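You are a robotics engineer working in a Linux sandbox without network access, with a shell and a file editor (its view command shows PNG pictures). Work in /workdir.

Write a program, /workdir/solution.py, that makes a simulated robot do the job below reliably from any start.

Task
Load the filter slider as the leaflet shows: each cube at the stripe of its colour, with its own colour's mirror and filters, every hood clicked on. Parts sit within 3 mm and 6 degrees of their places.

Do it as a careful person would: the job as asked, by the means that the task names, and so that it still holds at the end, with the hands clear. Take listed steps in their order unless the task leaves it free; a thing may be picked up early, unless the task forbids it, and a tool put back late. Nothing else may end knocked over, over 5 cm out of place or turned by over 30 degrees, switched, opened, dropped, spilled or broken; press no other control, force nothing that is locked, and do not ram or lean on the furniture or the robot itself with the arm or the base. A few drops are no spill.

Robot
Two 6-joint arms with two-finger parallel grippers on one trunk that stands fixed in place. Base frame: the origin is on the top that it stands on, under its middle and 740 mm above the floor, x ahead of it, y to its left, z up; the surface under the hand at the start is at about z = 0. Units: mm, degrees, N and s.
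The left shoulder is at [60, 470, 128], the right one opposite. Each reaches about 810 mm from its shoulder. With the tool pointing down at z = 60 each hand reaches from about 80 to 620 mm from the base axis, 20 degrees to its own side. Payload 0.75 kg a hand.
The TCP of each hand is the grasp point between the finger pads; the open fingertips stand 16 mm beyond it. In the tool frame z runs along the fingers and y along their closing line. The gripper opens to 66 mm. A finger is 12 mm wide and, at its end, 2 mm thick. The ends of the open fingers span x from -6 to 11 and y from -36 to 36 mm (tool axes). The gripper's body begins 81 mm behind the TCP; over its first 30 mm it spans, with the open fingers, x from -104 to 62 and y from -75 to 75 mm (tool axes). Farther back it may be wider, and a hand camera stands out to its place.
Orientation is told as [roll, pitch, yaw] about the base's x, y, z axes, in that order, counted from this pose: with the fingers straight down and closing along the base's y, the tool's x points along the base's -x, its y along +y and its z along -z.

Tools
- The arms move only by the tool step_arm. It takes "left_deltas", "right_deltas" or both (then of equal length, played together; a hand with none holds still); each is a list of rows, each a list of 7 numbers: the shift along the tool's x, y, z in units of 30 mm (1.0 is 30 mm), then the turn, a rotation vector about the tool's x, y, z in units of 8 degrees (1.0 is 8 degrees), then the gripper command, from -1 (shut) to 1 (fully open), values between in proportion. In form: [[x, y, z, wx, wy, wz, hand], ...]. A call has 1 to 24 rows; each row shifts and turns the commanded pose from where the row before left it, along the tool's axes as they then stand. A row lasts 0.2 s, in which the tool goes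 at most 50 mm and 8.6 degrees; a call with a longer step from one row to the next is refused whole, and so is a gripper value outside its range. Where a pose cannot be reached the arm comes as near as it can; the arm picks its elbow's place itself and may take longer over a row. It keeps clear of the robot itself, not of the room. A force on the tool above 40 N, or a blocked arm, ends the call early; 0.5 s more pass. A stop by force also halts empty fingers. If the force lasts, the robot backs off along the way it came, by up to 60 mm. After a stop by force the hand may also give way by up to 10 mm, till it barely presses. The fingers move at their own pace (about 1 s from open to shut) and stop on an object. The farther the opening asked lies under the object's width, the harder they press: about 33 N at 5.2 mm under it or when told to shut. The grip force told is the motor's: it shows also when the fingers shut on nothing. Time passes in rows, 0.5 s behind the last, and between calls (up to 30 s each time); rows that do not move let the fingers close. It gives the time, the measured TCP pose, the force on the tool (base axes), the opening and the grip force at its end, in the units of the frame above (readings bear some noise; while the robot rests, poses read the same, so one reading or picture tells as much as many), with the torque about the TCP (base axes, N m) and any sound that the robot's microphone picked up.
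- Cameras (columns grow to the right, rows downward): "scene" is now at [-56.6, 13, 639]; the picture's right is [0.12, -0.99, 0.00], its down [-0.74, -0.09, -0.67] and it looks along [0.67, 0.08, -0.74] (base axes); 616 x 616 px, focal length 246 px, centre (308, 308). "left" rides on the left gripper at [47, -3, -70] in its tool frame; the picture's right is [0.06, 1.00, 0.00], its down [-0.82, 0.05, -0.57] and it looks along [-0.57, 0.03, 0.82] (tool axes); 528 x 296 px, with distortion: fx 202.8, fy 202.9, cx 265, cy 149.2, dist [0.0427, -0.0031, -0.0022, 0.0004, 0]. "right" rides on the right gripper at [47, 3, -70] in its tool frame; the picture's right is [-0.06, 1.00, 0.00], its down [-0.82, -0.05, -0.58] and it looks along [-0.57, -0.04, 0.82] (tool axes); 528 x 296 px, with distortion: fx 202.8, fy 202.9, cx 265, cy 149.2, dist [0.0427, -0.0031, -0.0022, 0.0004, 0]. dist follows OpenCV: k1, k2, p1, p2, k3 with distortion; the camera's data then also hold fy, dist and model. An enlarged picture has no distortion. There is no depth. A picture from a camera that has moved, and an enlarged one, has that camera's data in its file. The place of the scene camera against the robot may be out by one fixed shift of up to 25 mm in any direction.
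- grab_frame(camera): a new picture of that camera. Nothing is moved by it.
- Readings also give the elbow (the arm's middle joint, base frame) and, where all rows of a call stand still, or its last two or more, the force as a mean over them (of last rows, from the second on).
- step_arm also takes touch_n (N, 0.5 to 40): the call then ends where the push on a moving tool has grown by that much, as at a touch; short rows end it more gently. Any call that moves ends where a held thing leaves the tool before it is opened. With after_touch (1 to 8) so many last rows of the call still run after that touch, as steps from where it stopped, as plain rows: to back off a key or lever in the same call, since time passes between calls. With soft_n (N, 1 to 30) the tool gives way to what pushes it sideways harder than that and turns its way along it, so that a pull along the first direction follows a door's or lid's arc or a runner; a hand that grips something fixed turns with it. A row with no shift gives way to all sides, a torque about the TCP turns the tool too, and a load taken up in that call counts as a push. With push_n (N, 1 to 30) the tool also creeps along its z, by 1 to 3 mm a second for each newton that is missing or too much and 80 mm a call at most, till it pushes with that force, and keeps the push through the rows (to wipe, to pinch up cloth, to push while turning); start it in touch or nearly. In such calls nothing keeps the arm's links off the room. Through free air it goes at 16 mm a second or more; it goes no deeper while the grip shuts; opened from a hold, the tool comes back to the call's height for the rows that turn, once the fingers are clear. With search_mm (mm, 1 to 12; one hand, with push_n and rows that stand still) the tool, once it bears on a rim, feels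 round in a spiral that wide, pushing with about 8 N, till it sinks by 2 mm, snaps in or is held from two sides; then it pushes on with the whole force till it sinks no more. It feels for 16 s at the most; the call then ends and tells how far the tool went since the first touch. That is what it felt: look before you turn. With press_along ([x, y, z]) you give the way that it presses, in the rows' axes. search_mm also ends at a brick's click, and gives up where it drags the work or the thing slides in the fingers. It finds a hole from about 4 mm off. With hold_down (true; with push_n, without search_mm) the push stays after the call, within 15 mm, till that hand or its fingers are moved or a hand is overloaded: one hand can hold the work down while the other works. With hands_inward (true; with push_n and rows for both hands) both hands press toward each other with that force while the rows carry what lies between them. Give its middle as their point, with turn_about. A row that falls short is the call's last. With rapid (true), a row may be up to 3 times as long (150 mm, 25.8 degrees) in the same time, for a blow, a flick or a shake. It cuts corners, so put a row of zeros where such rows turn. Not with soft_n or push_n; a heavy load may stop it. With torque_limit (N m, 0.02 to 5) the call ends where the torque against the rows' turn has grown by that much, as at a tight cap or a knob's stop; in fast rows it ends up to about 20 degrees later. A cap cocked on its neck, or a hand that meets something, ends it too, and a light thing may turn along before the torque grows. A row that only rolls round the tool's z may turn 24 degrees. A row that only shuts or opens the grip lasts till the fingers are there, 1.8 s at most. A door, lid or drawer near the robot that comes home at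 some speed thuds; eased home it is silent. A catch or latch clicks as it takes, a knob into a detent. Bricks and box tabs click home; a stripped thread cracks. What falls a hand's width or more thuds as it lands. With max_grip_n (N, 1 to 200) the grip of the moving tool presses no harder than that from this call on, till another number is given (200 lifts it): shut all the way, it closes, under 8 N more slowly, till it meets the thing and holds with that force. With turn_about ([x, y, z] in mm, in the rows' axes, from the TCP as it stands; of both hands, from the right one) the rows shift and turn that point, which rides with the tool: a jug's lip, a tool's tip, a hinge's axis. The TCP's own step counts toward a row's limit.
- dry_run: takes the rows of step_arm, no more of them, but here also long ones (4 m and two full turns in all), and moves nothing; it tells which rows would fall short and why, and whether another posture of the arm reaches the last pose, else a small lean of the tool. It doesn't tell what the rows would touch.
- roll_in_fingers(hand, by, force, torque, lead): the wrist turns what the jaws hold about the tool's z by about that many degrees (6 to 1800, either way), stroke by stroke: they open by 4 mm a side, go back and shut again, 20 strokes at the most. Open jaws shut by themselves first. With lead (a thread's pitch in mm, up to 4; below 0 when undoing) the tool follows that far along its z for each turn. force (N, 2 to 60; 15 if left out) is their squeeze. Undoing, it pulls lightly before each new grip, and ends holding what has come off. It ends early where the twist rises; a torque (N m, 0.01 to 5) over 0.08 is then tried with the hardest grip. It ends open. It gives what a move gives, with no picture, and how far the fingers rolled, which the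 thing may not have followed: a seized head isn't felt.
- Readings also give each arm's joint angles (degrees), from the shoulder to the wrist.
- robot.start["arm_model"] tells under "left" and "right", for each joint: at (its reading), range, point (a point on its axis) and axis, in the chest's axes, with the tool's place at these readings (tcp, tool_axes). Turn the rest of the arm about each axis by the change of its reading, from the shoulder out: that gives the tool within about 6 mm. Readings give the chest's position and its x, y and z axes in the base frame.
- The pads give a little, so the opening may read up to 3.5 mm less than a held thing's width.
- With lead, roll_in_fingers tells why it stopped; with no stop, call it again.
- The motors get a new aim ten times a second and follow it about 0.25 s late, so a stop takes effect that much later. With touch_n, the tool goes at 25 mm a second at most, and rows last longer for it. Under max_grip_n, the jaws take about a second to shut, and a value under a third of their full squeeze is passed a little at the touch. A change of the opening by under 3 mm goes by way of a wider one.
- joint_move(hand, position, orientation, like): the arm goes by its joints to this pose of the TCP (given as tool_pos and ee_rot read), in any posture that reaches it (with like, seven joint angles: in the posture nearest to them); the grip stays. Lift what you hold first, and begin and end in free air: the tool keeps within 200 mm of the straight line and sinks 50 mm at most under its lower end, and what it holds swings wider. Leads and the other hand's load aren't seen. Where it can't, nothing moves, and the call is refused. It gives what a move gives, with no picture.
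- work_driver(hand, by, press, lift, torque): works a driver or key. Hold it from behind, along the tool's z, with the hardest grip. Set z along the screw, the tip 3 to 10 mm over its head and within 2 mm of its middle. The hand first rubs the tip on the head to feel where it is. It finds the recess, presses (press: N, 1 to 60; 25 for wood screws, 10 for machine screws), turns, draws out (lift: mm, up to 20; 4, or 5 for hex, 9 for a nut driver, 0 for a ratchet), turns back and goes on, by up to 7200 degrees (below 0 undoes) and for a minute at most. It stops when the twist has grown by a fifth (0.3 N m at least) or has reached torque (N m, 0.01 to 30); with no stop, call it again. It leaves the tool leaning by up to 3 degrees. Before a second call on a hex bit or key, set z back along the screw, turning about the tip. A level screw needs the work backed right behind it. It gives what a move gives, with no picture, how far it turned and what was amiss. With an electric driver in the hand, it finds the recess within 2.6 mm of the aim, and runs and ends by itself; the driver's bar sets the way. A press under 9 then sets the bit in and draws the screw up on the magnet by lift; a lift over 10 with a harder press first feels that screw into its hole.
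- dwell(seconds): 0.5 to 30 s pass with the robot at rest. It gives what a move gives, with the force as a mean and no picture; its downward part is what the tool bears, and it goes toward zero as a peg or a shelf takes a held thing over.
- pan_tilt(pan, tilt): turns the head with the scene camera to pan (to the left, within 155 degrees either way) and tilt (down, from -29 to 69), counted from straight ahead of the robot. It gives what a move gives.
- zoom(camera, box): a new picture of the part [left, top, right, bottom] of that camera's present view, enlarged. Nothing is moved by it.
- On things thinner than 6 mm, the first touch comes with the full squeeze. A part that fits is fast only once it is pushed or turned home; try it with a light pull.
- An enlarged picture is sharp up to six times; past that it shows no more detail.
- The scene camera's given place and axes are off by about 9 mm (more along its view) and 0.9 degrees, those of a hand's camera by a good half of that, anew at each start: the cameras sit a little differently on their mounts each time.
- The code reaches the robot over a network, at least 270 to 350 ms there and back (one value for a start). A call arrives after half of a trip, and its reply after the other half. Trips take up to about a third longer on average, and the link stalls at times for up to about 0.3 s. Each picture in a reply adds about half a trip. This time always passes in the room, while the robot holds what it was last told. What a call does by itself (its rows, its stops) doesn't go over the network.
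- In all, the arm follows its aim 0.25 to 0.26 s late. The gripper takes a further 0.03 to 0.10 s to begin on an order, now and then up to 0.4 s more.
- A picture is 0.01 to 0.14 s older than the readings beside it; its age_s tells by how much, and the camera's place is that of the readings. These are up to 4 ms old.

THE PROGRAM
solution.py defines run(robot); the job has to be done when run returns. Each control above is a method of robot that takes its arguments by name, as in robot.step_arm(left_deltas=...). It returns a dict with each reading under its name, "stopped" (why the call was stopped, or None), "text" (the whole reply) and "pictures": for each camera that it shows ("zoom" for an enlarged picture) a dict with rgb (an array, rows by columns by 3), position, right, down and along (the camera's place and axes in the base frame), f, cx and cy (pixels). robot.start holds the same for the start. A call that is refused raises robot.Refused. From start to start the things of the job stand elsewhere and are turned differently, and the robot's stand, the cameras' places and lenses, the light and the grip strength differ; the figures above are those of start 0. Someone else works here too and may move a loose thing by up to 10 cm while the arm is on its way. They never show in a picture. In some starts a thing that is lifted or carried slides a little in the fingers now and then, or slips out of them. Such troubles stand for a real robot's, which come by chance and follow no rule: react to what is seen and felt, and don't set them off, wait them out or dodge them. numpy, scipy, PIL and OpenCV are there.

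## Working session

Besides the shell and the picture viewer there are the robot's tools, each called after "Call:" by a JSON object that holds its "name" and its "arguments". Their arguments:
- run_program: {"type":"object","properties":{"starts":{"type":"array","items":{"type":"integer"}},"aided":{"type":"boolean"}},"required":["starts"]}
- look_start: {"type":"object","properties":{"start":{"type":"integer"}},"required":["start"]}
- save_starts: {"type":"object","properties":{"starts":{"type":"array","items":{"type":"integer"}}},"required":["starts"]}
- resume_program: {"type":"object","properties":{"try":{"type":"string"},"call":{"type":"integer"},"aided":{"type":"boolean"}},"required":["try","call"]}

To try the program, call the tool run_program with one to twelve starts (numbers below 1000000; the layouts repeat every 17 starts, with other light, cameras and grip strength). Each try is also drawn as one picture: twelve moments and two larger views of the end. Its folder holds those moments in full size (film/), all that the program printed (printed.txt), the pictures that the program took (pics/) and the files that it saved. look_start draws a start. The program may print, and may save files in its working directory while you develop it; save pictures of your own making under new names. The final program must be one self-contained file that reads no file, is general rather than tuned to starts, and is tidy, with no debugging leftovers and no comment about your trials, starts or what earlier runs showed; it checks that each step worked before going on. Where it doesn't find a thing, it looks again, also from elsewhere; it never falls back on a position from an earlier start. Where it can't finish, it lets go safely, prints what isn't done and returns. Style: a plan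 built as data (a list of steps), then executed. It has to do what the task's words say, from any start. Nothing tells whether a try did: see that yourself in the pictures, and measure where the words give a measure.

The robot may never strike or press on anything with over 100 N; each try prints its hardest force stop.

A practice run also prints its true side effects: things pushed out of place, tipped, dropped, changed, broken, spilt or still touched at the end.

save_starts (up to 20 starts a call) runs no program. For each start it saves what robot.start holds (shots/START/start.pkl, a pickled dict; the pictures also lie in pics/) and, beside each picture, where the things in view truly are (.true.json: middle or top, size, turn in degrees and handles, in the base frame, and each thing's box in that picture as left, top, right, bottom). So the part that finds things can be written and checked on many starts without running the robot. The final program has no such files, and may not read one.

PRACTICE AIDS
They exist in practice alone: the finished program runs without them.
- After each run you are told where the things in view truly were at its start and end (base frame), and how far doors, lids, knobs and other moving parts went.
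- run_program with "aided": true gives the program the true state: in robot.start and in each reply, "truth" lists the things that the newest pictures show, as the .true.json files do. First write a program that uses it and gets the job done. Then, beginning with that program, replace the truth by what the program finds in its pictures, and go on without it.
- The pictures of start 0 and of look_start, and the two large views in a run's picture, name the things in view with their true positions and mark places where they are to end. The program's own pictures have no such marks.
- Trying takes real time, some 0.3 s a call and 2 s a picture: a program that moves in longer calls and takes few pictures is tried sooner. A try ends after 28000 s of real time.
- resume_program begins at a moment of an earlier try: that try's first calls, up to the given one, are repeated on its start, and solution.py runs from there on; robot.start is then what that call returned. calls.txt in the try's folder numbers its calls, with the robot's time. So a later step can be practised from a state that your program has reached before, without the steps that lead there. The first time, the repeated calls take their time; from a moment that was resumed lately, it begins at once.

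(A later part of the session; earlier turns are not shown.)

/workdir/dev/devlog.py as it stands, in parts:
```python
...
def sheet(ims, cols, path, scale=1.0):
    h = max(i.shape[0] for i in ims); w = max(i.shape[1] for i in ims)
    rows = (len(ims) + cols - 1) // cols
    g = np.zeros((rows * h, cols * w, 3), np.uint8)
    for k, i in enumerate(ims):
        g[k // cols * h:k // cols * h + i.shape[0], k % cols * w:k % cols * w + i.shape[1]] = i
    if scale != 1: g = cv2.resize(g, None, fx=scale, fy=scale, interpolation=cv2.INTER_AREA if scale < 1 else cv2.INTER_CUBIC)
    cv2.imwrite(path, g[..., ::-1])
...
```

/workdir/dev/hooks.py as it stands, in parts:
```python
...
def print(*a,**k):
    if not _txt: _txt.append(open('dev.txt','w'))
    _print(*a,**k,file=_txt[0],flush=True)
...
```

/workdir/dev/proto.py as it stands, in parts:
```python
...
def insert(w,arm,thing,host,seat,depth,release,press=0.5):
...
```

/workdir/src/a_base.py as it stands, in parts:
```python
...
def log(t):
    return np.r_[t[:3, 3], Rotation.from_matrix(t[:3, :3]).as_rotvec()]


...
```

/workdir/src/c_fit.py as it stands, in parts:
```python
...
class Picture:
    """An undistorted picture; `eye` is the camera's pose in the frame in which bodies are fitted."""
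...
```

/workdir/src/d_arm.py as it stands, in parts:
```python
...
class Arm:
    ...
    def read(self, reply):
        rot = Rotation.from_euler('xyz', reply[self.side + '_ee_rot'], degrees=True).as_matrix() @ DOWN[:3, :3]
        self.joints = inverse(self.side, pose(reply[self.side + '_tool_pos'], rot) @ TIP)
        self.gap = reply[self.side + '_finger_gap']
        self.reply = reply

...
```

Call:
{"name": "run_program", "arguments": {"starts": [100,101,102,103,104,105,106,107,108], "aided": true}}

```text
start 100: the program ran to its end; ended at 18 s after 15 calls; force stops 0; side effects: none; picture: runs/012_start100/film.png
truly, at the start (base frame, mm): filter slider middle [288.0, 9.0, 13.0], turned -170.0 degrees; filter cube middle [268.0, -235.0, 18.0], turned 11.0 degrees; mirror middle [196.0, 213.0, 27.0], turned -61.0 degrees; narrow filter middle [267.0, 183.0, 27.0], turned -61.0 degrees; wide filter middle [238.0, 235.0, 27.0], turned -61.0 degrees; filter cube middle [374.0, -303.0, 18.0], turned -96.0 degrees; mirror middle [309.0, 206.0, 27.0], turned -61.0 degrees; narrow filter middle [167.0, 265.0, 27.0], turned -61.0 degrees; wide filter middle [252.0, 311.0, 27.0], turned -61.0 degrees; filter cube middle [285.0, -128.0, 18.0], turned -102.0 degrees; mirror middle [210.0, 288.0, 27.0], turned -61.0 degrees; narrow filter middle [280.0, 258.0, 27.0], turned -61.0 degrees; wide filter middle [225.0, 160.0, 27.0], turned -61.0 degrees; light hood middle [428.0, -118.0, 19.0], turned -130.0 degrees; light hood middle [503.0, -274.0, 19.0], turned 121.0 degrees; light hood middle [302.0, -420.0, 19.0], turned 0.0 degrees
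truly, at the end (base frame, mm): filter slider middle [288.0, 9.0, 13.0], turned -170.0 degrees; filter cube middle [268.0, -235.0, 18.0], turned 11.0 degrees; mirror middle [196.0, 213.0, 27.0], turned -61.0 degrees; narrow filter middle [267.0, 183.0, 27.0], turned -61.0 degrees; wide filter middle [238.0, 235.0, 27.0], turned -61.0 degrees; filter cube middle [374.0, -303.0, 18.0], turned -96.0 degrees; mirror middle [309.0, 206.0, 27.0], turned -61.0 degrees; narrow filter middle [167.0, 265.0, 27.0], turned -61.0 degrees; wide filter middle [252.0, 311.0, 27.0], turned -61.0 degrees; filter cube middle [285.0, -128.0, 18.0], turned -102.0 degrees; mirror middle [210.0, 288.0, 27.0], turned -61.0 degrees; narrow filter middle [280.0, 258.0, 27.0], turned -61.0 degrees; wide filter middle [225.0, 160.0, 27.0], turned -61.0 degrees; light hood middle [428.0, -118.0, 19.0], turned -130.0 degrees; light hood middle [503.0, -274.0, 19.0], turned 121.0 degrees; light hood middle [302.0, -420.0, 19.0], turned 0.0 degrees

start 101: the program ran to its end; ended at 19 s after 15 calls; force stops 0; side effects: none; picture: runs/012_start101/film.png
truly, at the start (base frame, mm): filter slider middle [261.0, 50.0, 13.0], turned -91.0 degrees; filter cube middle [174.0, -152.0, 18.0], turned 0.0 degrees; mirror middle [163.0, 328.0, 27.0], turned -112.0 degrees; narrow filter middle [186.0, 254.0, 27.0], turned -112.0 degrees; wide filter middle [208.0, 310.0, 27.0], turned -112.0 degrees; filter cube middle [239.0, -304.0, 18.0], turned -51.0 degrees; mirror middle [230.0, 237.0, 27.0], turned -112.0 degrees; narrow filter middle [185.0, 383.0, 27.0], turned -112.0 degrees; wide filter middle [275.0, 348.0, 27.0], turned -112.0 degrees; filter cube middle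 [328.0, -178.0, 18.0], turned -172.0 degrees; mirror middle [230.0, 366.0, 27.0], turned -112.0 degrees; narrow filter middle [252.0, 292.0, 27.0], turned -112.0 degrees; wide filter middle [141.0, 272.0, 27.0], turned -112.0 degrees; light hood middle [372.0, -46.0, 19.0], turned 169.0 degrees; light hood middle [448.0, -179.0, 19.0], turned 97.0 degrees; light hood middle [330.0, -269.0, 19.0], turned -77.0 degrees
truly, at the end (base frame, mm): filter slider middle [261.0, 50.0, 13.0], turned -91.0 degrees; filter cube middle [174.0, -152.0, 18.0], turned 0.0 degrees; mirror middle [163.0, 328.0, 27.0], turned -112.0 degrees; narrow filter middle [186.0, 254.0, 27.0], turned -112.0 degrees; wide filter middle [208.0, 310.0, 27.0], turned -112.0 degrees; filter cube middle [239.0, -304.0, 18.0], turned -51.0 degrees; mirror middle [230.0, 237.0, 27.0], turned -112.0 degrees; narrow filter middle [185.0, 383.0, 27.0], turned -112.0 degrees; wide filter middle [275.0, 348.0, 27.0], turned -112.0 degrees; filter cube middle [328.0, -178.0, 18.0], turned -172.0 degrees; mirror middle [230.0, 366.0, 27.0], turned -112.0 degrees; narrow filter middle [252.0, 292.0, 27.0], turned -112.0 degrees; wide filter middle [141.0, 272.0, 27.0], turned -112.0 degrees; light hood middle [372.0, -46.0, 19.0], turned 169.0 degrees; light hood middle [448.0, -179.0, 19.0], turned 97.0 degrees; light hood middle [330.0, -269.0, 19.0], turned -77.0 degrees

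start 102: the program ran to its end; ended at 18 s after 15 calls; force stops 0; side effects: none; picture: runs/012_start102/film.png
truly, at the start (base frame, mm): filter slider middle [278.0, 113.0, 13.0], turned 126.0 degrees; filter cube middle [239.0, -243.0, 18.0], turned -38.0 degrees; mirror middle [326.0, 386.0, 27.0], turned -95.0 degrees; narrow filter middle [368.0, 322.0, 27.0], turned -95.0 degrees; wide filter middle [373.0, 382.0, 27.0], turned -95.0 degrees; filter cube middle [342.0, -312.0, 18.0], turned -153.0 degrees; mirror middle [415.0, 317.0, 27.0], turned -95.0 degrees; narrow filter middle [331.0, 446.0, 27.0], turned -95.0 degrees; wide filter middle [427.0, 437.0, 27.0], turned -95.0 degrees; filter cube middle [314.0, -72.0, 18.0], turned 155.0 degrees; mirror middle [379.0, 442.0, 27.0], turned -95.0 degrees; narrow filter middle [421.0, 377.0, 27.0], turned -95.0 degrees; wide filter middle [320.0, 327.0, 27.0], turned -95.0 degrees; light hood middle [417.0, -99.0, 19.0], turned -119.0 degrees; light hood middle [514.0, -125.0, 19.0], turned 98.0 degrees; light hood middle [571.0, -296.0, 19.0], turned 62.0 degrees
truly, at the end (base frame, mm): filter slider middle [278.0, 113.0, 13.0], turned 126.0 degrees; filter cube middle [239.0, -243.0, 18.0], turned -38.0 degrees; mirror middle [326.0, 386.0, 27.0], turned -95.0 degrees; narrow filter middle [368.0, 322.0, 27.0], turned -95.0 degrees; wide filter middle [373.0, 382.0, 27.0], turned -95.0 degrees; filter cube middle [342.0, -312.0, 18.0], turned -153.0 degrees; mirror middle [415.0, 317.0, 27.0], turned -95.0 degrees; narrow filter middle [331.0, 446.0, 27.0], turned -95.0 degrees; wide filter middle [427.0, 437.0, 27.0], turned -95.0 degrees; filter cube middle [314.0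, -72.0, 18.0], turned 155.0 degrees; mirror middle [379.0, 442.0, 27.0], turned -95.0 degrees; narrow filter middle [421.0, 377.0, 27.0], turned -95.0 degrees; wide filter middle [320.0, 327.0, 27.0], turned -95.0 degrees; light hood middle [417.0, -99.0, 19.0], turned -119.0 degrees; light hood middle [514.0, -125.0, 19.0], turned 98.0 degrees; light hood middle [571.0, -296.0, 19.0], turned 62.0 degrees

start 103: the program ran to its end; ended at 17 s after 15 calls; force stops 0; side effects: none; picture: runs/012_start103/film.png
truly, at the start (base frame, mm): filter slider middle [240.0, 130.0, 13.0], turned 176.0 degrees; filter cube middle [258.0, -187.0, 18.0], turned -172.0 degrees; mirror middle [156.0, 299.0, 27.0], turned -70.0 degrees; narrow filter middle [222.0, 259.0, 27.0], turned -70.0 degrees; wide filter middle [201.0, 316.0, 27.0], turned -70.0 degrees; filter cube middle [219.0, -343.0, 18.0], turned -53.0 degrees; mirror middle [267.0, 276.0, 27.0], turned -70.0 degrees; narrow filter middle [135.0, 355.0, 27.0], turned -70.0 degrees; wide filter middle [225.0, 388.0, 27.0], turned -70.0 degrees; filter cube middle [169.0, -17.0, 18.0], turned 17.0 degrees; mirror middle [180.0, 372.0, 27.0], turned -70.0 degrees; narrow filter middle [246.0, 332.0, 27.0], turned -70.0 degrees; wide filter middle [177.0, 243.0, 27.0], turned -70.0 degrees; light hood middle [259.0, -58.0, 19.0], turned -1.0 degrees; light hood middle [459.0, -108.0, 19.0], turned -102.0 degrees; light hood middle [342.0, -321.0, 19.0], turned -112.0 degrees
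truly, at the end (base frame, mm): filter slider middle [240.0, 130.0, 13.0], turned 176.0 degrees; filter cube middle [258.0, -187.0, 18.0], turned -172.0 degrees; mirror middle [156.0, 299.0, 27.0], turned -70.0 degrees; narrow filter middle [222.0, 259.0, 27.0], turned -70.0 degrees; wide filter middle [201.0, 316.0, 27.0], turned -70.0 degrees; filter cube middle [219.0, -343.0, 18.0], turned -53.0 degrees; mirror middle [267.0, 276.0, 27.0], turned -70.0 degrees; narrow filter middle [135.0, 355.0, 27.0], turned -70.0 degrees; wide filter middle [225.0, 388.0, 27.0], turned -70.0 degrees; filter cube middle [169.0, -17.0, 18.0], turned 17.0 degrees; mirror middle [180.0, 372.0, 27.0], turned -70.0 degrees; narrow filter middle [246.0, 332.0, 27.0], turned -70.0 degrees; wide filter middle [177.0, 243.0, 27.0], turned -70.0 degrees; light hood middle [259.0, -58.0, 19.0], turned -1.0 degrees; light hood middle [459.0, -108.0, 19.0], turned -102.0 degrees; light hood middle [342.0, -321.0, 19.0], turned -112.0 degrees

start 104: the program ran to its end; ended at 18 s after 15 calls; force stops 0; side effects: none; picture: runs/012_start104/film.png
truly, at the start (base frame, mm): filter slider middle [252.0, 0.0, 13.0], turned -178.0 degrees; filter cube middle [229.0, -263.0, 18.0], turned 156.0 degrees; mirror middle [185.0, 298.0, 27.0], turned -82.0 degrees; narrow filter middle [241.0, 246.0, 27.0], turned -82.0 degrees; wide filter middle [233.0, 305.0, 27.0], turned -82.0 degrees; filter cube middle [214.0, -427.0, 18.0], turned -68.0 degrees; mirror middle [289.0, 252.0, 27.0], turned -82.0 degrees; narrow filter middle [177.0, 358.0, 27.0], turned -82.0 degrees; wide filter middle [272.0, 371.0, 27.0], turned -82.0 degrees; filter cube middle [126.0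, -153.0, 18.0], turned -125.0 degrees; mirror middle [224.0, 364.0, 27.0], turned -82.0 degrees; narrow filter middle [280.0, 312.0, 27.0], turned -82.0 degrees; wide filter middle [194.0, 239.0, 27.0], turned -82.0 degrees; light hood middle [281.0, -172.0, 19.0], turned 4.0 degrees; light hood middle [351.0, -274.0, 19.0], turned -125.0 degrees; light hood middle [495.0, -340.0, 19.0], turned -88.0 degrees
truly, at the end (base frame, mm): filter slider middle [252.0, 0.0, 13.0], turned -178.0 degrees; filter cube middle [229.0, -263.0, 18.0], turned 156.0 degrees; mirror middle [185.0, 298.0, 27.0], turned -82.0 degrees; narrow filter middle [241.0, 246.0, 27.0], turned -82.0 degrees; wide filter middle [233.0, 305.0, 27.0], turned -82.0 degrees; filter cube middle [214.0, -427.0, 18.0], turned -68.0 degrees; mirror middle [289.0, 252.0, 27.0], turned -82.0 degrees; narrow filter middle [177.0, 358.0, 27.0], turned -82.0 degrees; wide filter middle [272.0, 371.0, 27.0], turned -82.0 degrees; filter cube middle [126.0, -153.0, 18.0], turned -125.0 degrees; mirror middle [224.0, 364.0, 27.0], turned -82.0 degrees; narrow filter middle [280.0, 312.0, 27.0], turned -82.0 degrees; wide filter middle [194.0, 239.0, 27.0], turned -82.0 degrees; light hood middle [281.0, -172.0, 19.0], turned 4.0 degrees; light hood middle [351.0, -274.0, 19.0], turned -125.0 degrees; light hood middle [495.0, -340.0, 19.0], turned -88.0 degrees

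start 105: the program ran to its end; ended at 18 s after 15 calls; force stops 0; side effects: none; picture: runs/012_start105/film.png
truly, at the start (base frame, mm): filter slider middle [222.0, 9.0, 13.0], turned -60.0 degrees; filter cube middle [186.0, -336.0, 18.0], turned 15.0 degrees; mirror middle [280.0, 255.0, 27.0], turned -59.0 degrees; narrow filter middle [352.0, 228.0, 27.0], turned -59.0 degrees; wide filter middle [321.0, 280.0, 27.0], turned -59.0 degrees; filter cube middle [291.0, -384.0, 18.0], turned 156.0 degrees; mirror middle [393.0, 253.0, 27.0], turned -59.0 degrees; narrow filter middle [249.0, 307.0, 27.0], turned -59.0 degrees; wide filter middle [331.0, 356.0, 27.0], turned -59.0 degrees; filter cube middle [205.0, -190.0, 18.0], turned 179.0 degrees; mirror middle [290.0, 331.0, 27.0], turned -59.0 degrees; narrow filter middle [362.0, 304.0, 27.0], turned -59.0 degrees; wide filter middle [310.0, 204.0, 27.0], turned -59.0 degrees; light hood middle [415.0, -174.0, 19.0], turned -155.0 degrees; light hood middle [387.0, -318.0, 19.0], turned 124.0 degrees; light hood middle [518.0, -347.0, 19.0], turned -118.0 degrees
truly, at the end (base frame, mm): filter slider middle [222.0, 9.0, 13.0], turned -60.0 degrees; filter cube middle [186.0, -336.0, 18.0], turned 15.0 degrees; mirror middle [280.0, 255.0, 27.0], turned -59.0 degrees; narrow filter middle [352.0, 228.0, 27.0], turned -59.0 degrees; wide filter middle [321.0, 280.0, 27.0], turned -59.0 degrees; filter cube middle [291.0, -384.0, 18.0], turned 156.0 degrees; mirror middle [393.0, 253.0, 27.0], turned -59.0 degrees; narrow filter middle [249.0, 307.0, 27.0], turned -59.0 degrees; wide filter middle [331.0, 356.0, 27.0], turned -59.0 degrees; filter cube middle [205.0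, -190.0, 18.0], turned 179.0 degrees; mirror middle [290.0, 331.0, 27.0], turned -59.0 degrees; narrow filter middle [362.0, 304.0, 27.0], turned -59.0 degrees; wide filter middle [310.0, 204.0, 27.0], turned -59.0 degrees; light hood middle [415.0, -174.0, 19.0], turned -155.0 degrees; light hood middle [387.0, -318.0, 19.0], turned 124.0 degrees; light hood middle [518.0, -347.0, 19.0], turned -118.0 degrees

start 106: the program ran to its end; ended at 18 s after 15 calls; force stops 0; side effects: none; picture: runs/012_start106/film.png
truly, at the start (base frame, mm): filter slider middle [149.0, 115.0, 13.0], turned 99.0 degrees; filter cube middle [167.0, -105.0, 18.0], turned -35.0 degrees; mirror middle [292.0, 312.0, 27.0], turned -100.0 degrees; narrow filter middle [329.0, 244.0, 27.0], turned -100.0 degrees; wide filter middle [340.0, 303.0, 27.0], turned -100.0 degrees; filter cube middle [144.0, -308.0, 18.0], turned 25.0 degrees; mirror middle [376.0, 236.0, 27.0], turned -100.0 degrees; narrow filter middle [303.0, 371.0, 27.0], turned -100.0 degrees; wide filter middle [398.0, 354.0, 27.0], turned -100.0 degrees; filter cube middle [263.0, -127.0, 18.0], turned -159.0 degrees; mirror middle [350.0, 362.0, 27.0], turned -100.0 degrees; narrow filter middle [387.0, 295.0, 27.0], turned -100.0 degrees; wide filter middle [281.0, 253.0, 27.0], turned -100.0 degrees; light hood middle [338.0, 6.0, 19.0], turned 55.0 degrees; light hood middle [368.0, -120.0, 19.0], turned -72.0 degrees; light hood middle [410.0, -203.0, 19.0], turned -4.0 degrees
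truly, at the end (base frame, mm): filter slider middle [149.0, 115.0, 13.0], turned 99.0 degrees; filter cube middle [167.0, -105.0, 18.0], turned -35.0 degrees; mirror middle [292.0, 312.0, 27.0], turned -100.0 degrees; narrow filter middle [329.0, 244.0, 27.0], turned -100.0 degrees; wide filter middle [340.0, 303.0, 27.0], turned -100.0 degrees; filter cube middle [144.0, -308.0, 18.0], turned 25.0 degrees; mirror middle [376.0, 236.0, 27.0], turned -100.0 degrees; narrow filter middle [303.0, 371.0, 27.0], turned -100.0 degrees; wide filter middle [398.0, 354.0, 27.0], turned -100.0 degrees; filter cube middle [263.0, -127.0, 18.0], turned -159.0 degrees; mirror middle [350.0, 362.0, 27.0], turned -100.0 degrees; narrow filter middle [387.0, 295.0, 27.0], turned -100.0 degrees; wide filter middle [281.0, 253.0, 27.0], turned -100.0 degrees; light hood middle [338.0, 6.0, 19.0], turned 55.0 degrees; light hood middle [368.0, -120.0, 19.0], turned -72.0 degrees; light hood middle [410.0, -203.0, 19.0], turned -4.0 degrees

start 107: the program ran to its end; ended at 17 s after 15 calls; force stops 0; side effects: none; picture: runs/012_start107/film.png
truly, at the start (base frame, mm): filter slider middle [354.0, 107.0, 13.0], turned -90.0 degrees; filter cube middle [309.0, -226.0, 18.0], turned 7.0 degrees; mirror middle [289.0, 386.0, 27.0], turned -97.0 degrees; narrow filter middle [330.0, 320.0, 27.0], turned -97.0 degrees; wide filter middle [337.0, 380.0, 27.0], turned -97.0 degrees; filter cube middle [297.0, -349.0, 18.0], turned 49.0 degrees; mirror middle [378.0, 315.0, 27.0], turned -97.0 degrees; narrow filter middle [296.0, 445.0, 27.0], turned -97.0 degrees; wide filter middle [392.0, 434.0, 27.0], turned -97.0 degrees; filter cube middle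 [324.0, -112.0, 18.0], turned 163.0 degrees; mirror middle [344.0, 440.0, 27.0], turned -97.0 degrees; narrow filter middle [385.0, 374.0, 27.0], turned -97.0 degrees; wide filter middle [282.0, 326.0, 27.0], turned -97.0 degrees; light hood middle [506.0, -110.0, 19.0], turned -23.0 degrees; light hood middle [594.0, -197.0, 19.0], turned -82.0 degrees; light hood middle [543.0, -358.0, 19.0], turned 81.0 degrees
truly, at the end (base frame, mm): filter slider middle [354.0, 107.0, 13.0], turned -90.0 degrees; filter cube middle [309.0, -226.0, 18.0], turned 7.0 degrees; mirror middle [289.0, 386.0, 27.0], turned -97.0 degrees; narrow filter middle [330.0, 320.0, 27.0], turned -97.0 degrees; wide filter middle [337.0, 380.0, 27.0], turned -97.0 degrees; filter cube middle [297.0, -349.0, 18.0], turned 49.0 degrees; mirror middle [378.0, 315.0, 27.0], turned -97.0 degrees; narrow filter middle [296.0, 445.0, 27.0], turned -97.0 degrees; wide filter middle [392.0, 434.0, 27.0], turned -97.0 degrees; filter cube middle [324.0, -112.0, 18.0], turned 163.0 degrees; mirror middle [344.0, 440.0, 27.0], turned -97.0 degrees; narrow filter middle [385.0, 374.0, 27.0], turned -97.0 degrees; wide filter middle [282.0, 326.0, 27.0], turned -97.0 degrees; light hood middle [506.0, -110.0, 19.0], turned -23.0 degrees; light hood middle [594.0, -197.0, 19.0], turned -82.0 degrees; light hood middle [543.0, -358.0, 19.0], turned 81.0 degrees

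start 108: the program ran to its end; ended at 15 s after 15 calls; force stops 0; side effects: none; picture: runs/012_start108/film.png
truly, at the start (base frame, mm): filter slider middle [190.0, 166.0, 13.0], turned -91.0 degrees; filter cube middle [253.0, -207.0, 18.0], turned -16.0 degrees; mirror middle [206.0, 425.0, 27.0], turned -93.0 degrees; narrow filter middle [251.0, 363.0, 27.0], turned -93.0 degrees; wide filter middle [254.0, 423.0, 27.0], turned -93.0 degrees; filter cube middle [389.0, -288.0, 18.0], turned -176.0 degrees; mirror middle [299.0, 361.0, 27.0], turned -93.0 degrees; narrow filter middle [209.0, 485.0, 27.0], turned -93.0 degrees; wide filter middle [305.0, 481.0, 27.0], turned -93.0 degrees; filter cube middle [201.0, -42.0, 18.0], turned 157.0 degrees; mirror middle [257.0, 483.0, 27.0], turned -93.0 degrees; narrow filter middle [302.0, 421.0, 27.0], turned -93.0 degrees; wide filter middle [203.0, 365.0, 27.0], turned -93.0 degrees; light hood middle [338.0, -81.0, 19.0], turned 77.0 degrees; light hood middle [432.0, -54.0, 19.0], turned -25.0 degrees; light hood middle [356.0, -173.0, 19.0], turned 48.0 degrees
truly, at the end (base frame, mm): filter slider middle [190.0, 166.0, 13.0], turned -91.0 degrees; filter cube middle [253.0, -207.0, 18.0], turned -16.0 degrees; mirror middle [206.0, 425.0, 27.0], turned -93.0 degrees; narrow filter middle [251.0, 363.0, 27.0], turned -93.0 degrees; wide filter middle [254.0, 423.0, 27.0], turned -93.0 degrees; filter cube middle [389.0, -288.0, 18.0], turned -176.0 degrees; mirror middle [299.0, 361.0, 27.0], turned -93.0 degrees; narrow filter middle [209.0, 485.0, 27.0], turned -93.0 degrees; wide filter middle [305.0, 481.0, 27.0], turned -93.0 degrees; filter cube middle [201.0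, -42.0, 18.0], turned 157.0 degrees; mirror middle [257.0, 483.0, 27.0], turned -93.0 degrees; narrow filter middle [302.0, 421.0, 27.0], turned -93.0 degrees; wide filter middle [203.0, 365.0, 27.0], turned -93.0 degrees; light hood middle [338.0, -81.0, 19.0], turned 77.0 degrees; light hood middle [432.0, -54.0, 19.0], turned -25.0 degrees; light hood middle [356.0, -173.0, 19.0], turned 48.0 degrees
```

Call:
{"name": "run_program", "arguments": {"starts": [109,110,111,112,113,114,115,116], "aided": true}}

```text
start 109: the program ran to its end; ended at 17 s after 15 calls; force stops 0; side effects: none; picture: runs/013_start109/film.png
truly, at the start (base frame, mm): filter slider middle [209.0, 116.0, 13.0], turned -94.0 degrees; filter cube middle [109.0, -152.0, 18.0], turned -64.0 degrees; mirror middle [245.0, 408.0, 27.0], turned -78.0 degrees; narrow filter middle [304.0, 360.0, 27.0], turned -78.0 degrees; wide filter middle [292.0, 418.0, 27.0], turned -78.0 degrees; filter cube middle [98.0, -311.0, 18.0], turned -120.0 degrees; mirror middle [351.0, 370.0, 27.0], turned -78.0 degrees; narrow filter middle [232.0, 467.0, 27.0], turned -78.0 degrees; wide filter middle [326.0, 487.0, 27.0], turned -78.0 degrees; filter cube middle [315.0, 46.0, 18.0], turned 154.0 degrees; mirror middle [279.0, 477.0, 27.0], turned -78.0 degrees; narrow filter middle [338.0, 428.0, 27.0], turned -78.0 degrees; wide filter middle [257.0, 349.0, 27.0], turned -78.0 degrees; light hood middle [342.0, -39.0, 19.0], turned -98.0 degrees; light hood middle [458.0, -122.0, 19.0], turned 10.0 degrees; light hood middle [331.0, -205.0, 19.0], turned -176.0 degrees
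truly, at the end (base frame, mm): filter slider middle [209.0, 116.0, 13.0], turned -94.0 degrees; filter cube middle [109.0, -152.0, 18.0], turned -64.0 degrees; mirror middle [245.0, 408.0, 27.0], turned -78.0 degrees; narrow filter middle [304.0, 360.0, 27.0], turned -78.0 degrees; wide filter middle [292.0, 418.0, 27.0], turned -78.0 degrees; filter cube middle [98.0, -311.0, 18.0], turned -120.0 degrees; mirror middle [351.0, 370.0, 27.0], turned -78.0 degrees; narrow filter middle [232.0, 467.0, 27.0], turned -78.0 degrees; wide filter middle [326.0, 487.0, 27.0], turned -78.0 degrees; filter cube middle [315.0, 46.0, 18.0], turned 154.0 degrees; mirror middle [279.0, 477.0, 27.0], turned -78.0 degrees; narrow filter middle [338.0, 428.0, 27.0], turned -78.0 degrees; wide filter middle [257.0, 349.0, 27.0], turned -78.0 degrees; light hood middle [342.0, -39.0, 19.0], turned -98.0 degrees; light hood middle [458.0, -122.0, 19.0], turned 10.0 degrees; light hood middle [331.0, -205.0, 19.0], turned -176.0 degrees

start 110: the program ran to its end; ended at 17 s after 15 calls; force stops 0; side effects: none; picture: runs/013_start110/film.png
truly, at the start (base frame, mm): filter slider middle [288.0, -10.0, 13.0], turned 18.0 degrees; filter cube middle [236.0, -344.0, 18.0], turned 150.0 degrees; mirror middle [395.0, 265.0, 27.0], turned -114.0 degrees; narrow filter middle [414.0, 191.0, 27.0], turned -114.0 degrees; wide filter middle [438.0, 246.0, 27.0], turned -114.0 degrees; filter cube middle [257.0, -488.0, 18.0], turned 103.0 degrees; mirror middle [458.0, 171.0, 27.0], turned -114.0 degrees; narrow filter middle [419.0, 320.0, 27.0], turned -114.0 degrees; wide filter middle [507.0, 281.0, 27.0], turned -114.0 degrees; filter cube middle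 [177.0, -204.0, 18.0], turned 53.0 degrees; mirror middle [463.0, 300.0, 27.0], turned -114.0 degrees; narrow filter middle [482.0, 226.0, 27.0], turned -114.0 degrees; wide filter middle [370.0, 210.0, 27.0], turned -114.0 degrees; light hood middle [533.0, -93.0, 19.0], turned 94.0 degrees; light hood middle [467.0, -289.0, 19.0], turned -90.0 degrees; light hood middle [451.0, -406.0, 19.0], turned -45.0 degrees
truly, at the end (base frame, mm): filter slider middle [288.0, -10.0, 13.0], turned 18.0 degrees; filter cube middle [236.0, -344.0, 18.0], turned 150.0 degrees; mirror middle [395.0, 265.0, 27.0], turned -114.0 degrees; narrow filter middle [414.0, 191.0, 27.0], turned -114.0 degrees; wide filter middle [438.0, 246.0, 27.0], turned -114.0 degrees; filter cube middle [257.0, -488.0, 18.0], turned 103.0 degrees; mirror middle [458.0, 171.0, 27.0], turned -114.0 degrees; narrow filter middle [419.0, 320.0, 27.0], turned -114.0 degrees; wide filter middle [507.0, 281.0, 27.0], turned -114.0 degrees; filter cube middle [177.0, -204.0, 18.0], turned 53.0 degrees; mirror middle [463.0, 300.0, 27.0], turned -114.0 degrees; narrow filter middle [482.0, 226.0, 27.0], turned -114.0 degrees; wide filter middle [370.0, 210.0, 27.0], turned -114.0 degrees; light hood middle [533.0, -93.0, 19.0], turned 94.0 degrees; light hood middle [467.0, -289.0, 19.0], turned -90.0 degrees; light hood middle [451.0, -406.0, 19.0], turned -45.0 degrees

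start 111: the program ran to its end; ended at 18 s after 15 calls; force stops 0; side effects: none; picture: runs/013_start111/film.png
truly, at the start (base frame, mm): filter slider middle [305.0, 80.0, 13.0], turned -1.0 degrees; filter cube middle [315.0, -271.0, 18.0], turned -15.0 degrees; mirror middle [171.0, 313.0, 27.0], turned -97.0 degrees; narrow filter middle [211.0, 247.0, 27.0], turned -97.0 degrees; wide filter middle [219.0, 306.0, 27.0], turned -97.0 degrees; filter cube middle [329.0, -449.0, 18.0], turned 33.0 degrees; mirror middle [259.0, 241.0, 27.0], turned -97.0 degrees; narrow filter middle [178.0, 372.0, 27.0], turned -97.0 degrees; wide filter middle [274.0, 360.0, 27.0], turned -97.0 degrees; filter cube middle [402.0, -33.0, 18.0], turned -157.0 degrees; mirror middle [226.0, 366.0, 27.0], turned -97.0 degrees; narrow filter middle [266.0, 300.0, 27.0], turned -97.0 degrees; wide filter middle [163.0, 253.0, 27.0], turned -97.0 degrees; light hood middle [299.0, -63.0, 19.0], turned 8.0 degrees; light hood middle [458.0, -207.0, 19.0], turned 55.0 degrees; light hood middle [497.0, -348.0, 19.0], turned -114.0 degrees
truly, at the end (base frame, mm): filter slider middle [305.0, 80.0, 13.0], turned -1.0 degrees; filter cube middle [315.0, -271.0, 18.0], turned -15.0 degrees; mirror middle [171.0, 313.0, 27.0], turned -97.0 degrees; narrow filter middle [211.0, 247.0, 27.0], turned -97.0 degrees; wide filter middle [219.0, 306.0, 27.0], turned -97.0 degrees; filter cube middle [329.0, -449.0, 18.0], turned 33.0 degrees; mirror middle [259.0, 241.0, 27.0], turned -97.0 degrees; narrow filter middle [178.0, 372.0, 27.0], turned -97.0 degrees; wide filter middle [274.0, 360.0, 27.0], turned -97.0 degrees; filter cube middle [402.0, -33.0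, 18.0], turned -157.0 degrees; mirror middle [226.0, 366.0, 27.0], turned -97.0 degrees; narrow filter middle [266.0, 300.0, 27.0], turned -97.0 degrees; wide filter middle [163.0, 253.0, 27.0], turned -97.0 degrees; light hood middle [299.0, -63.0, 19.0], turned 8.0 degrees; light hood middle [458.0, -207.0, 19.0], turned 55.0 degrees; light hood middle [497.0, -348.0, 19.0], turned -114.0 degrees

start 112: the program ran to its end; ended at 18 s after 15 calls; force stops 0; side effects: none; picture: runs/013_start112/film.png
truly, at the start (base frame, mm): filter slider middle [313.0, -6.0, 13.0], turned 84.0 degrees; filter cube middle [285.0, -294.0, 18.0], turned 15.0 degrees; mirror middle [261.0, 285.0, 27.0], turned -66.0 degrees; narrow filter middle [329.0, 250.0, 27.0], turned -66.0 degrees; wide filter middle [305.0, 305.0, 27.0], turned -66.0 degrees; filter cube middle [283.0, -406.0, 18.0], turned 70.0 degrees; mirror middle [373.0, 269.0, 27.0], turned -66.0 degrees; narrow filter middle [237.0, 340.0, 27.0], turned -66.0 degrees; wide filter middle [324.0, 379.0, 27.0], turned -66.0 degrees; filter cube middle [201.0, -84.0, 18.0], turned -162.0 degrees; mirror middle [281.0, 360.0, 27.0], turned -66.0 degrees; narrow filter middle [349.0, 324.0, 27.0], turned -66.0 degrees; wide filter middle [285.0, 230.0, 27.0], turned -66.0 degrees; light hood middle [292.0, -200.0, 19.0], turned 69.0 degrees; light hood middle [420.0, -330.0, 19.0], turned 53.0 degrees; light hood middle [409.0, -482.0, 19.0], turned 129.0 degrees
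truly, at the end (base frame, mm): filter slider middle [313.0, -6.0, 13.0], turned 84.0 degrees; filter cube middle [285.0, -294.0, 18.0], turned 15.0 degrees; mirror middle [261.0, 285.0, 27.0], turned -66.0 degrees; narrow filter middle [329.0, 250.0, 27.0], turned -66.0 degrees; wide filter middle [305.0, 305.0, 27.0], turned -66.0 degrees; filter cube middle [283.0, -406.0, 18.0], turned 70.0 degrees; mirror middle [373.0, 269.0, 27.0], turned -66.0 degrees; narrow filter middle [237.0, 340.0, 27.0], turned -66.0 degrees; wide filter middle [324.0, 379.0, 27.0], turned -66.0 degrees; filter cube middle [201.0, -84.0, 18.0], turned -162.0 degrees; mirror middle [281.0, 360.0, 27.0], turned -66.0 degrees; narrow filter middle [349.0, 324.0, 27.0], turned -66.0 degrees; wide filter middle [285.0, 230.0, 27.0], turned -66.0 degrees; light hood middle [292.0, -200.0, 19.0], turned 69.0 degrees; light hood middle [420.0, -330.0, 19.0], turned 53.0 degrees; light hood middle [409.0, -482.0, 19.0], turned 129.0 degrees

start 113: the program ran to its end; ended at 17 s after 15 calls; force stops 0; side effects: none; picture: runs/013_start113/film.png
truly, at the start (base frame, mm): filter slider middle [181.0, 6.0, 13.0], turned -96.0 degrees; filter cube middle [88.0, -318.0, 18.0], turned -15.0 degrees; mirror middle [149.0, 313.0, 27.0], turned -114.0 degrees; narrow filter middle [168.0, 238.0, 27.0], turned -114.0 degrees; wide filter middle [192.0, 293.0, 27.0], turned -114.0 degrees; filter cube middle [290.0, -403.0, 18.0], turned -64.0 degrees; mirror middle [211.0, 219.0, 27.0], turned -114.0 degrees; narrow filter middle [173.0, 367.0, 27.0], turned -114.0 degrees; wide filter middle [261.0, 328.0, 27.0], turned -114.0 degrees; filter cube middle [199.0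, -238.0, 18.0], turned -148.0 degrees; mirror middle [217.0, 348.0, 27.0], turned -114.0 degrees; narrow filter middle [236.0, 273.0, 27.0], turned -114.0 degrees; wide filter middle [124.0, 258.0, 27.0], turned -114.0 degrees; light hood middle [302.0, -94.0, 19.0], turned -113.0 degrees; light hood middle [349.0, -226.0, 19.0], turned -152.0 degrees; light hood middle [477.0, -295.0, 19.0], turned 36.0 degrees
truly, at the end (base frame, mm): filter slider middle [181.0, 6.0, 13.0], turned -96.0 degrees; filter cube middle [88.0, -318.0, 18.0], turned -15.0 degrees; mirror middle [149.0, 313.0, 27.0], turned -114.0 degrees; narrow filter middle [168.0, 238.0, 27.0], turned -114.0 degrees; wide filter middle [192.0, 293.0, 27.0], turned -114.0 degrees; filter cube middle [290.0, -403.0, 18.0], turned -64.0 degrees; mirror middle [211.0, 219.0, 27.0], turned -114.0 degrees; narrow filter middle [173.0, 367.0, 27.0], turned -114.0 degrees; wide filter middle [261.0, 328.0, 27.0], turned -114.0 degrees; filter cube middle [199.0, -238.0, 18.0], turned -148.0 degrees; mirror middle [217.0, 348.0, 27.0], turned -114.0 degrees; narrow filter middle [236.0, 273.0, 27.0], turned -114.0 degrees; wide filter middle [124.0, 258.0, 27.0], turned -114.0 degrees; light hood middle [302.0, -94.0, 19.0], turned -113.0 degrees; light hood middle [349.0, -226.0, 19.0], turned -152.0 degrees; light hood middle [477.0, -295.0, 19.0], turned 36.0 degrees

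start 114: the program ran to its end; ended at 17 s after 15 calls; force stops 0; side effects: none; picture: runs/013_start114/film.png
truly, at the start (base frame, mm): filter slider middle [285.0, 84.0, 13.0], turned 117.0 degrees; filter cube middle [372.0, -259.0, 18.0], turned 0.0 degrees; mirror middle [397.0, 373.0, 27.0], turned -76.0 degrees; narrow filter middle [458.0, 326.0, 27.0], turned -76.0 degrees; wide filter middle [443.0, 384.0, 27.0], turned -76.0 degrees; filter cube middle [252.0, -357.0, 18.0], turned 81.0 degrees; mirror middle [504.0, 338.0, 27.0], turned -76.0 degrees; narrow filter middle [382.0, 431.0, 27.0], turned -76.0 degrees; wide filter middle [475.0, 454.0, 27.0], turned -76.0 degrees; filter cube middle [278.0, -138.0, 18.0], turned -173.0 degrees; mirror middle [428.0, 443.0, 27.0], turned -76.0 degrees; narrow filter middle [490.0, 396.0, 27.0], turned -76.0 degrees; wide filter middle [411.0, 314.0, 27.0], turned -76.0 degrees; light hood middle [473.0, -88.0, 19.0], turned 108.0 degrees; light hood middle [379.0, -169.0, 19.0], turned 8.0 degrees; light hood middle [436.0, -368.0, 19.0], turned 19.0 degrees
truly, at the end (base frame, mm): filter slider middle [285.0, 84.0, 13.0], turned 117.0 degrees; filter cube middle [372.0, -259.0, 18.0], turned 0.0 degrees; mirror middle [397.0, 373.0, 27.0], turned -76.0 degrees; narrow filter middle [458.0, 326.0, 27.0], turned -76.0 degrees; wide filter middle [443.0, 384.0, 27.0], turned -76.0 degrees; filter cube middle [252.0, -357.0, 18.0], turned 81.0 degrees; mirror middle [504.0, 338.0, 27.0], turned -76.0 degrees; narrow filter middle [382.0, 431.0, 27.0], turned -76.0 degrees; wide filter middle [475.0, 454.0, 27.0], turned -76.0 degrees; filter cube middle [278.0, -138.0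, 18.0], turned -173.0 degrees; mirror middle [428.0, 443.0, 27.0], turned -76.0 degrees; narrow filter middle [490.0, 396.0, 27.0], turned -76.0 degrees; wide filter middle [411.0, 314.0, 27.0], turned -76.0 degrees; light hood middle [473.0, -88.0, 19.0], turned 108.0 degrees; light hood middle [379.0, -169.0, 19.0], turned 8.0 degrees; light hood middle [436.0, -368.0, 19.0], turned 19.0 degrees

start 115: the program ran to its end; ended at 17 s after 15 calls; force stops 0; side effects: none; picture: runs/013_start115/film.png
truly, at the start (base frame, mm): filter slider middle [318.0, 117.0, 13.0], turned -81.0 degrees; filter cube middle [422.0, -206.0, 18.0], turned -91.0 degrees; mirror middle [385.0, 368.0, 27.0], turned -71.0 degrees; narrow filter middle [450.0, 327.0, 27.0], turned -71.0 degrees; wide filter middle [430.0, 384.0, 27.0], turned -71.0 degrees; filter cube middle [213.0, -364.0, 18.0], turned 27.0 degrees; mirror middle [495.0, 343.0, 27.0], turned -71.0 degrees; narrow filter middle [365.0, 425.0, 27.0], turned -71.0 degrees; wide filter middle [455.0, 457.0, 27.0], turned -71.0 degrees; filter cube middle [289.0, -101.0, 18.0], turned -145.0 degrees; mirror middle [410.0, 441.0, 27.0], turned -71.0 degrees; narrow filter middle [475.0, 400.0, 27.0], turned -71.0 degrees; wide filter middle [404.0, 312.0, 27.0], turned -71.0 degrees; light hood middle [450.0, 54.0, 19.0], turned -46.0 degrees; light hood middle [537.0, -225.0, 19.0], turned 57.0 degrees; light hood middle [444.0, -388.0, 19.0], turned -53.0 degrees
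truly, at the end (base frame, mm): filter slider middle [318.0, 117.0, 13.0], turned -81.0 degrees; filter cube middle [422.0, -206.0, 18.0], turned -91.0 degrees; mirror middle [385.0, 368.0, 27.0], turned -71.0 degrees; narrow filter middle [450.0, 327.0, 27.0], turned -71.0 degrees; wide filter middle [430.0, 384.0, 27.0], turned -71.0 degrees; filter cube middle [213.0, -364.0, 18.0], turned 27.0 degrees; mirror middle [495.0, 343.0, 27.0], turned -71.0 degrees; narrow filter middle [365.0, 425.0, 27.0], turned -71.0 degrees; wide filter middle [455.0, 457.0, 27.0], turned -71.0 degrees; filter cube middle [289.0, -101.0, 18.0], turned -145.0 degrees; mirror middle [410.0, 441.0, 27.0], turned -71.0 degrees; narrow filter middle [475.0, 400.0, 27.0], turned -71.0 degrees; wide filter middle [404.0, 312.0, 27.0], turned -71.0 degrees; light hood middle [450.0, 54.0, 19.0], turned -46.0 degrees; light hood middle [537.0, -225.0, 19.0], turned 57.0 degrees; light hood middle [444.0, -388.0, 19.0], turned -53.0 degrees

start 116: the program ran to its end; ended at 18 s after 15 calls; force stops 0; side effects: none; picture: runs/013_start116/film.png
truly, at the start (base frame, mm): filter slider middle [300.0, 3.0, 13.0], turned -78.0 degrees; filter cube middle [293.0, -321.0, 18.0], turned 35.0 degrees; mirror middle [339.0, 287.0, 27.0], turned -108.0 degrees; narrow filter middle [366.0, 215.0, 27.0], turned -108.0 degrees; wide filter middle [385.0, 272.0, 27.0], turned -108.0 degrees; filter cube middle [215.0, -429.0, 18.0], turned -91.0 degrees; mirror middle [411.0, 200.0, 27.0], turned -108.0 degrees; narrow filter middle [358.0, 344.0, 27.0], turned -108.0 degrees; wide filter middle [449.0, 314.0, 27.0], turned -108.0 degrees; filter cube middle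 [235.0, -221.0, 18.0], turned 173.0 degrees; mirror middle [403.0, 329.0, 27.0], turned -108.0 degrees; narrow filter middle [430.0, 257.0, 27.0], turned -108.0 degrees; wide filter middle [320.0, 230.0, 27.0], turned -108.0 degrees; light hood middle [436.0, -132.0, 19.0], turned -65.0 degrees; light hood middle [390.0, -290.0, 19.0], turned 87.0 degrees; light hood middle [445.0, -370.0, 19.0], turned -75.0 degrees
truly, at the end (base frame, mm): filter slider middle [300.0, 3.0, 13.0], turned -78.0 degrees; filter cube middle [293.0, -321.0, 18.0], turned 35.0 degrees; mirror middle [339.0, 287.0, 27.0], turned -108.0 degrees; narrow filter middle [366.0, 215.0, 27.0], turned -108.0 degrees; wide filter middle [385.0, 272.0, 27.0], turned -108.0 degrees; filter cube middle [215.0, -429.0, 18.0], turned -91.0 degrees; mirror middle [411.0, 200.0, 27.0], turned -108.0 degrees; narrow filter middle [358.0, 344.0, 27.0], turned -108.0 degrees; wide filter middle [449.0, 314.0, 27.0], turned -108.0 degrees; filter cube middle [235.0, -221.0, 18.0], turned 173.0 degrees; mirror middle [403.0, 329.0, 27.0], turned -108.0 degrees; narrow filter middle [430.0, 257.0, 27.0], turned -108.0 degrees; wide filter middle [320.0, 230.0, 27.0], turned -108.0 degrees; light hood middle [436.0, -132.0, 19.0], turned -65.0 degrees; light hood middle [390.0, -290.0, 19.0], turned 87.0 degrees; light hood middle [445.0, -370.0, 19.0], turned -75.0 degrees
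```

```bash
cd /workdir
cat > tmp/sv.py <<'E'
import sys,glob; sys.path.insert(0,'/workdir/dev')
import devlog as dl
exec('\n'.join(open(f).read() for f in sorted(glob.glob('/workdir/src/*.py'))))
np.set_printoptions(precision=1,suppress=True,linewidth=200)
def rd(s): return glob.glob('/workdir/runs/01[23]_start%d'%s)[0]
def load(s):
    L=[e for e in dl.load(rd(s)+'/log.pkl') if e[0]!='note']
    z=[e for e in L if e[0]=='zoom']; g=[e for e in L if e[0]=='grab_frame']
    return L[0][2],z,g
def mosaic_of(z):
    P=[e[2]['pictures']['zoom'] for e in z]
    d=dict(P[0]); d['rgb']=np.vstack([np.hstack([p['rgb'] for p in P[4*j:4*j+4]]) for j in range(2)])
    p=Picture(d); p.eye=p.told; return p
E
python - <<'E'
exec(open('/workdir/tmp/sv.py').read())
st,z,g=load(100)
for e in z: p=e[2]['pictures']['zoom']; print(e[1]['box'],p['f'],p['cx'],p['cy'],p['along'],p['position'],p['rgb'].mean())
ims=[]
for s in range(100,117):
    st,z,g=load(s); m=mosaic_of(z); print(s,m.f/4,m.told[:3,3]); ims.append(cv2.resize(m.rgb,None,fx=.2,fy=.2,interpolation=cv2.INTER_AREA))
dl.sheet(ims,3,'/workdir/tmp/a.png')
E
```

```text
[0, 154, 154, 308] 1064.4 1232.0 616.0 [ 0.6  0.  -0.8] [-58.8   0.1 635.1] 98.48135400854557
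[154, 154, 308, 308] 1064.4 616.0 616.0 [ 0.6  0.  -0.8] [-58.8   0.1 635.1] 127.29383468263339
[308, 154, 462, 308] 1064.4 0.0 616.0 [ 0.6  0.  -0.8] [-58.8   0.1 635.1] 116.0833034660145
[462, 154, 616, 308] 1064.4 -616.0 616.0 [ 0.6  0.  -0.8] [-58.8   0.1 635.1] 84.08729338842976
[0, 308, 154, 462] 1064.4 1232.0 0.0 [ 0.6  0.  -0.8] [-58.8   0.1 635.1] 121.9839094212065
[154, 308, 308, 462] 1064.4 616.0 0.0 [ 0.6  0.  -0.8] [-58.8   0.1 635.1] 166.51591840248497
[308, 308, 462, 462] 1064.4 0.0 0.0 [ 0.6  0.  -0.8] [-58.8   0.1 635.1] 154.3994868091865
[462, 308, 616, 462] 1064.4 -616.0 0.0 [ 0.6  0.  -0.8] [-58.8   0.1 635.1] 114.41941533844943
100 266.1 [-58.8   0.1 635.1]
101 261.325 [-58.6   0.1 635.2]
102 229.45 [-58.9  -0.  634.9]
103 232.5 [-58.7  -0.1 635.2]
104 288.575 [-58.7   0.1 635.2]
105 305.575 [-58.7   0.  635.2]
106 229.775 [-58.9   0.  635. ]
107 316.4 [-58.6   0.  635.3]
108 297.225 [-58.8   0.2 635. ]
109 247.35 [-58.7  -0.1 635.2]
110 313.65 [-58.7  -0.2 635.2]
111 284.9 [-58.9  -0.1 635. ]
112 315.225 [-58.6  -0.3 635.3]
113 314.075 [-58.7   0.1 635.1]
114 308.525 [-58.6  -0.1 635.3]
115 257.775 [-58.6  -0.1 635.3]
116 232.65 [-58.8   0.2 635.1]
```

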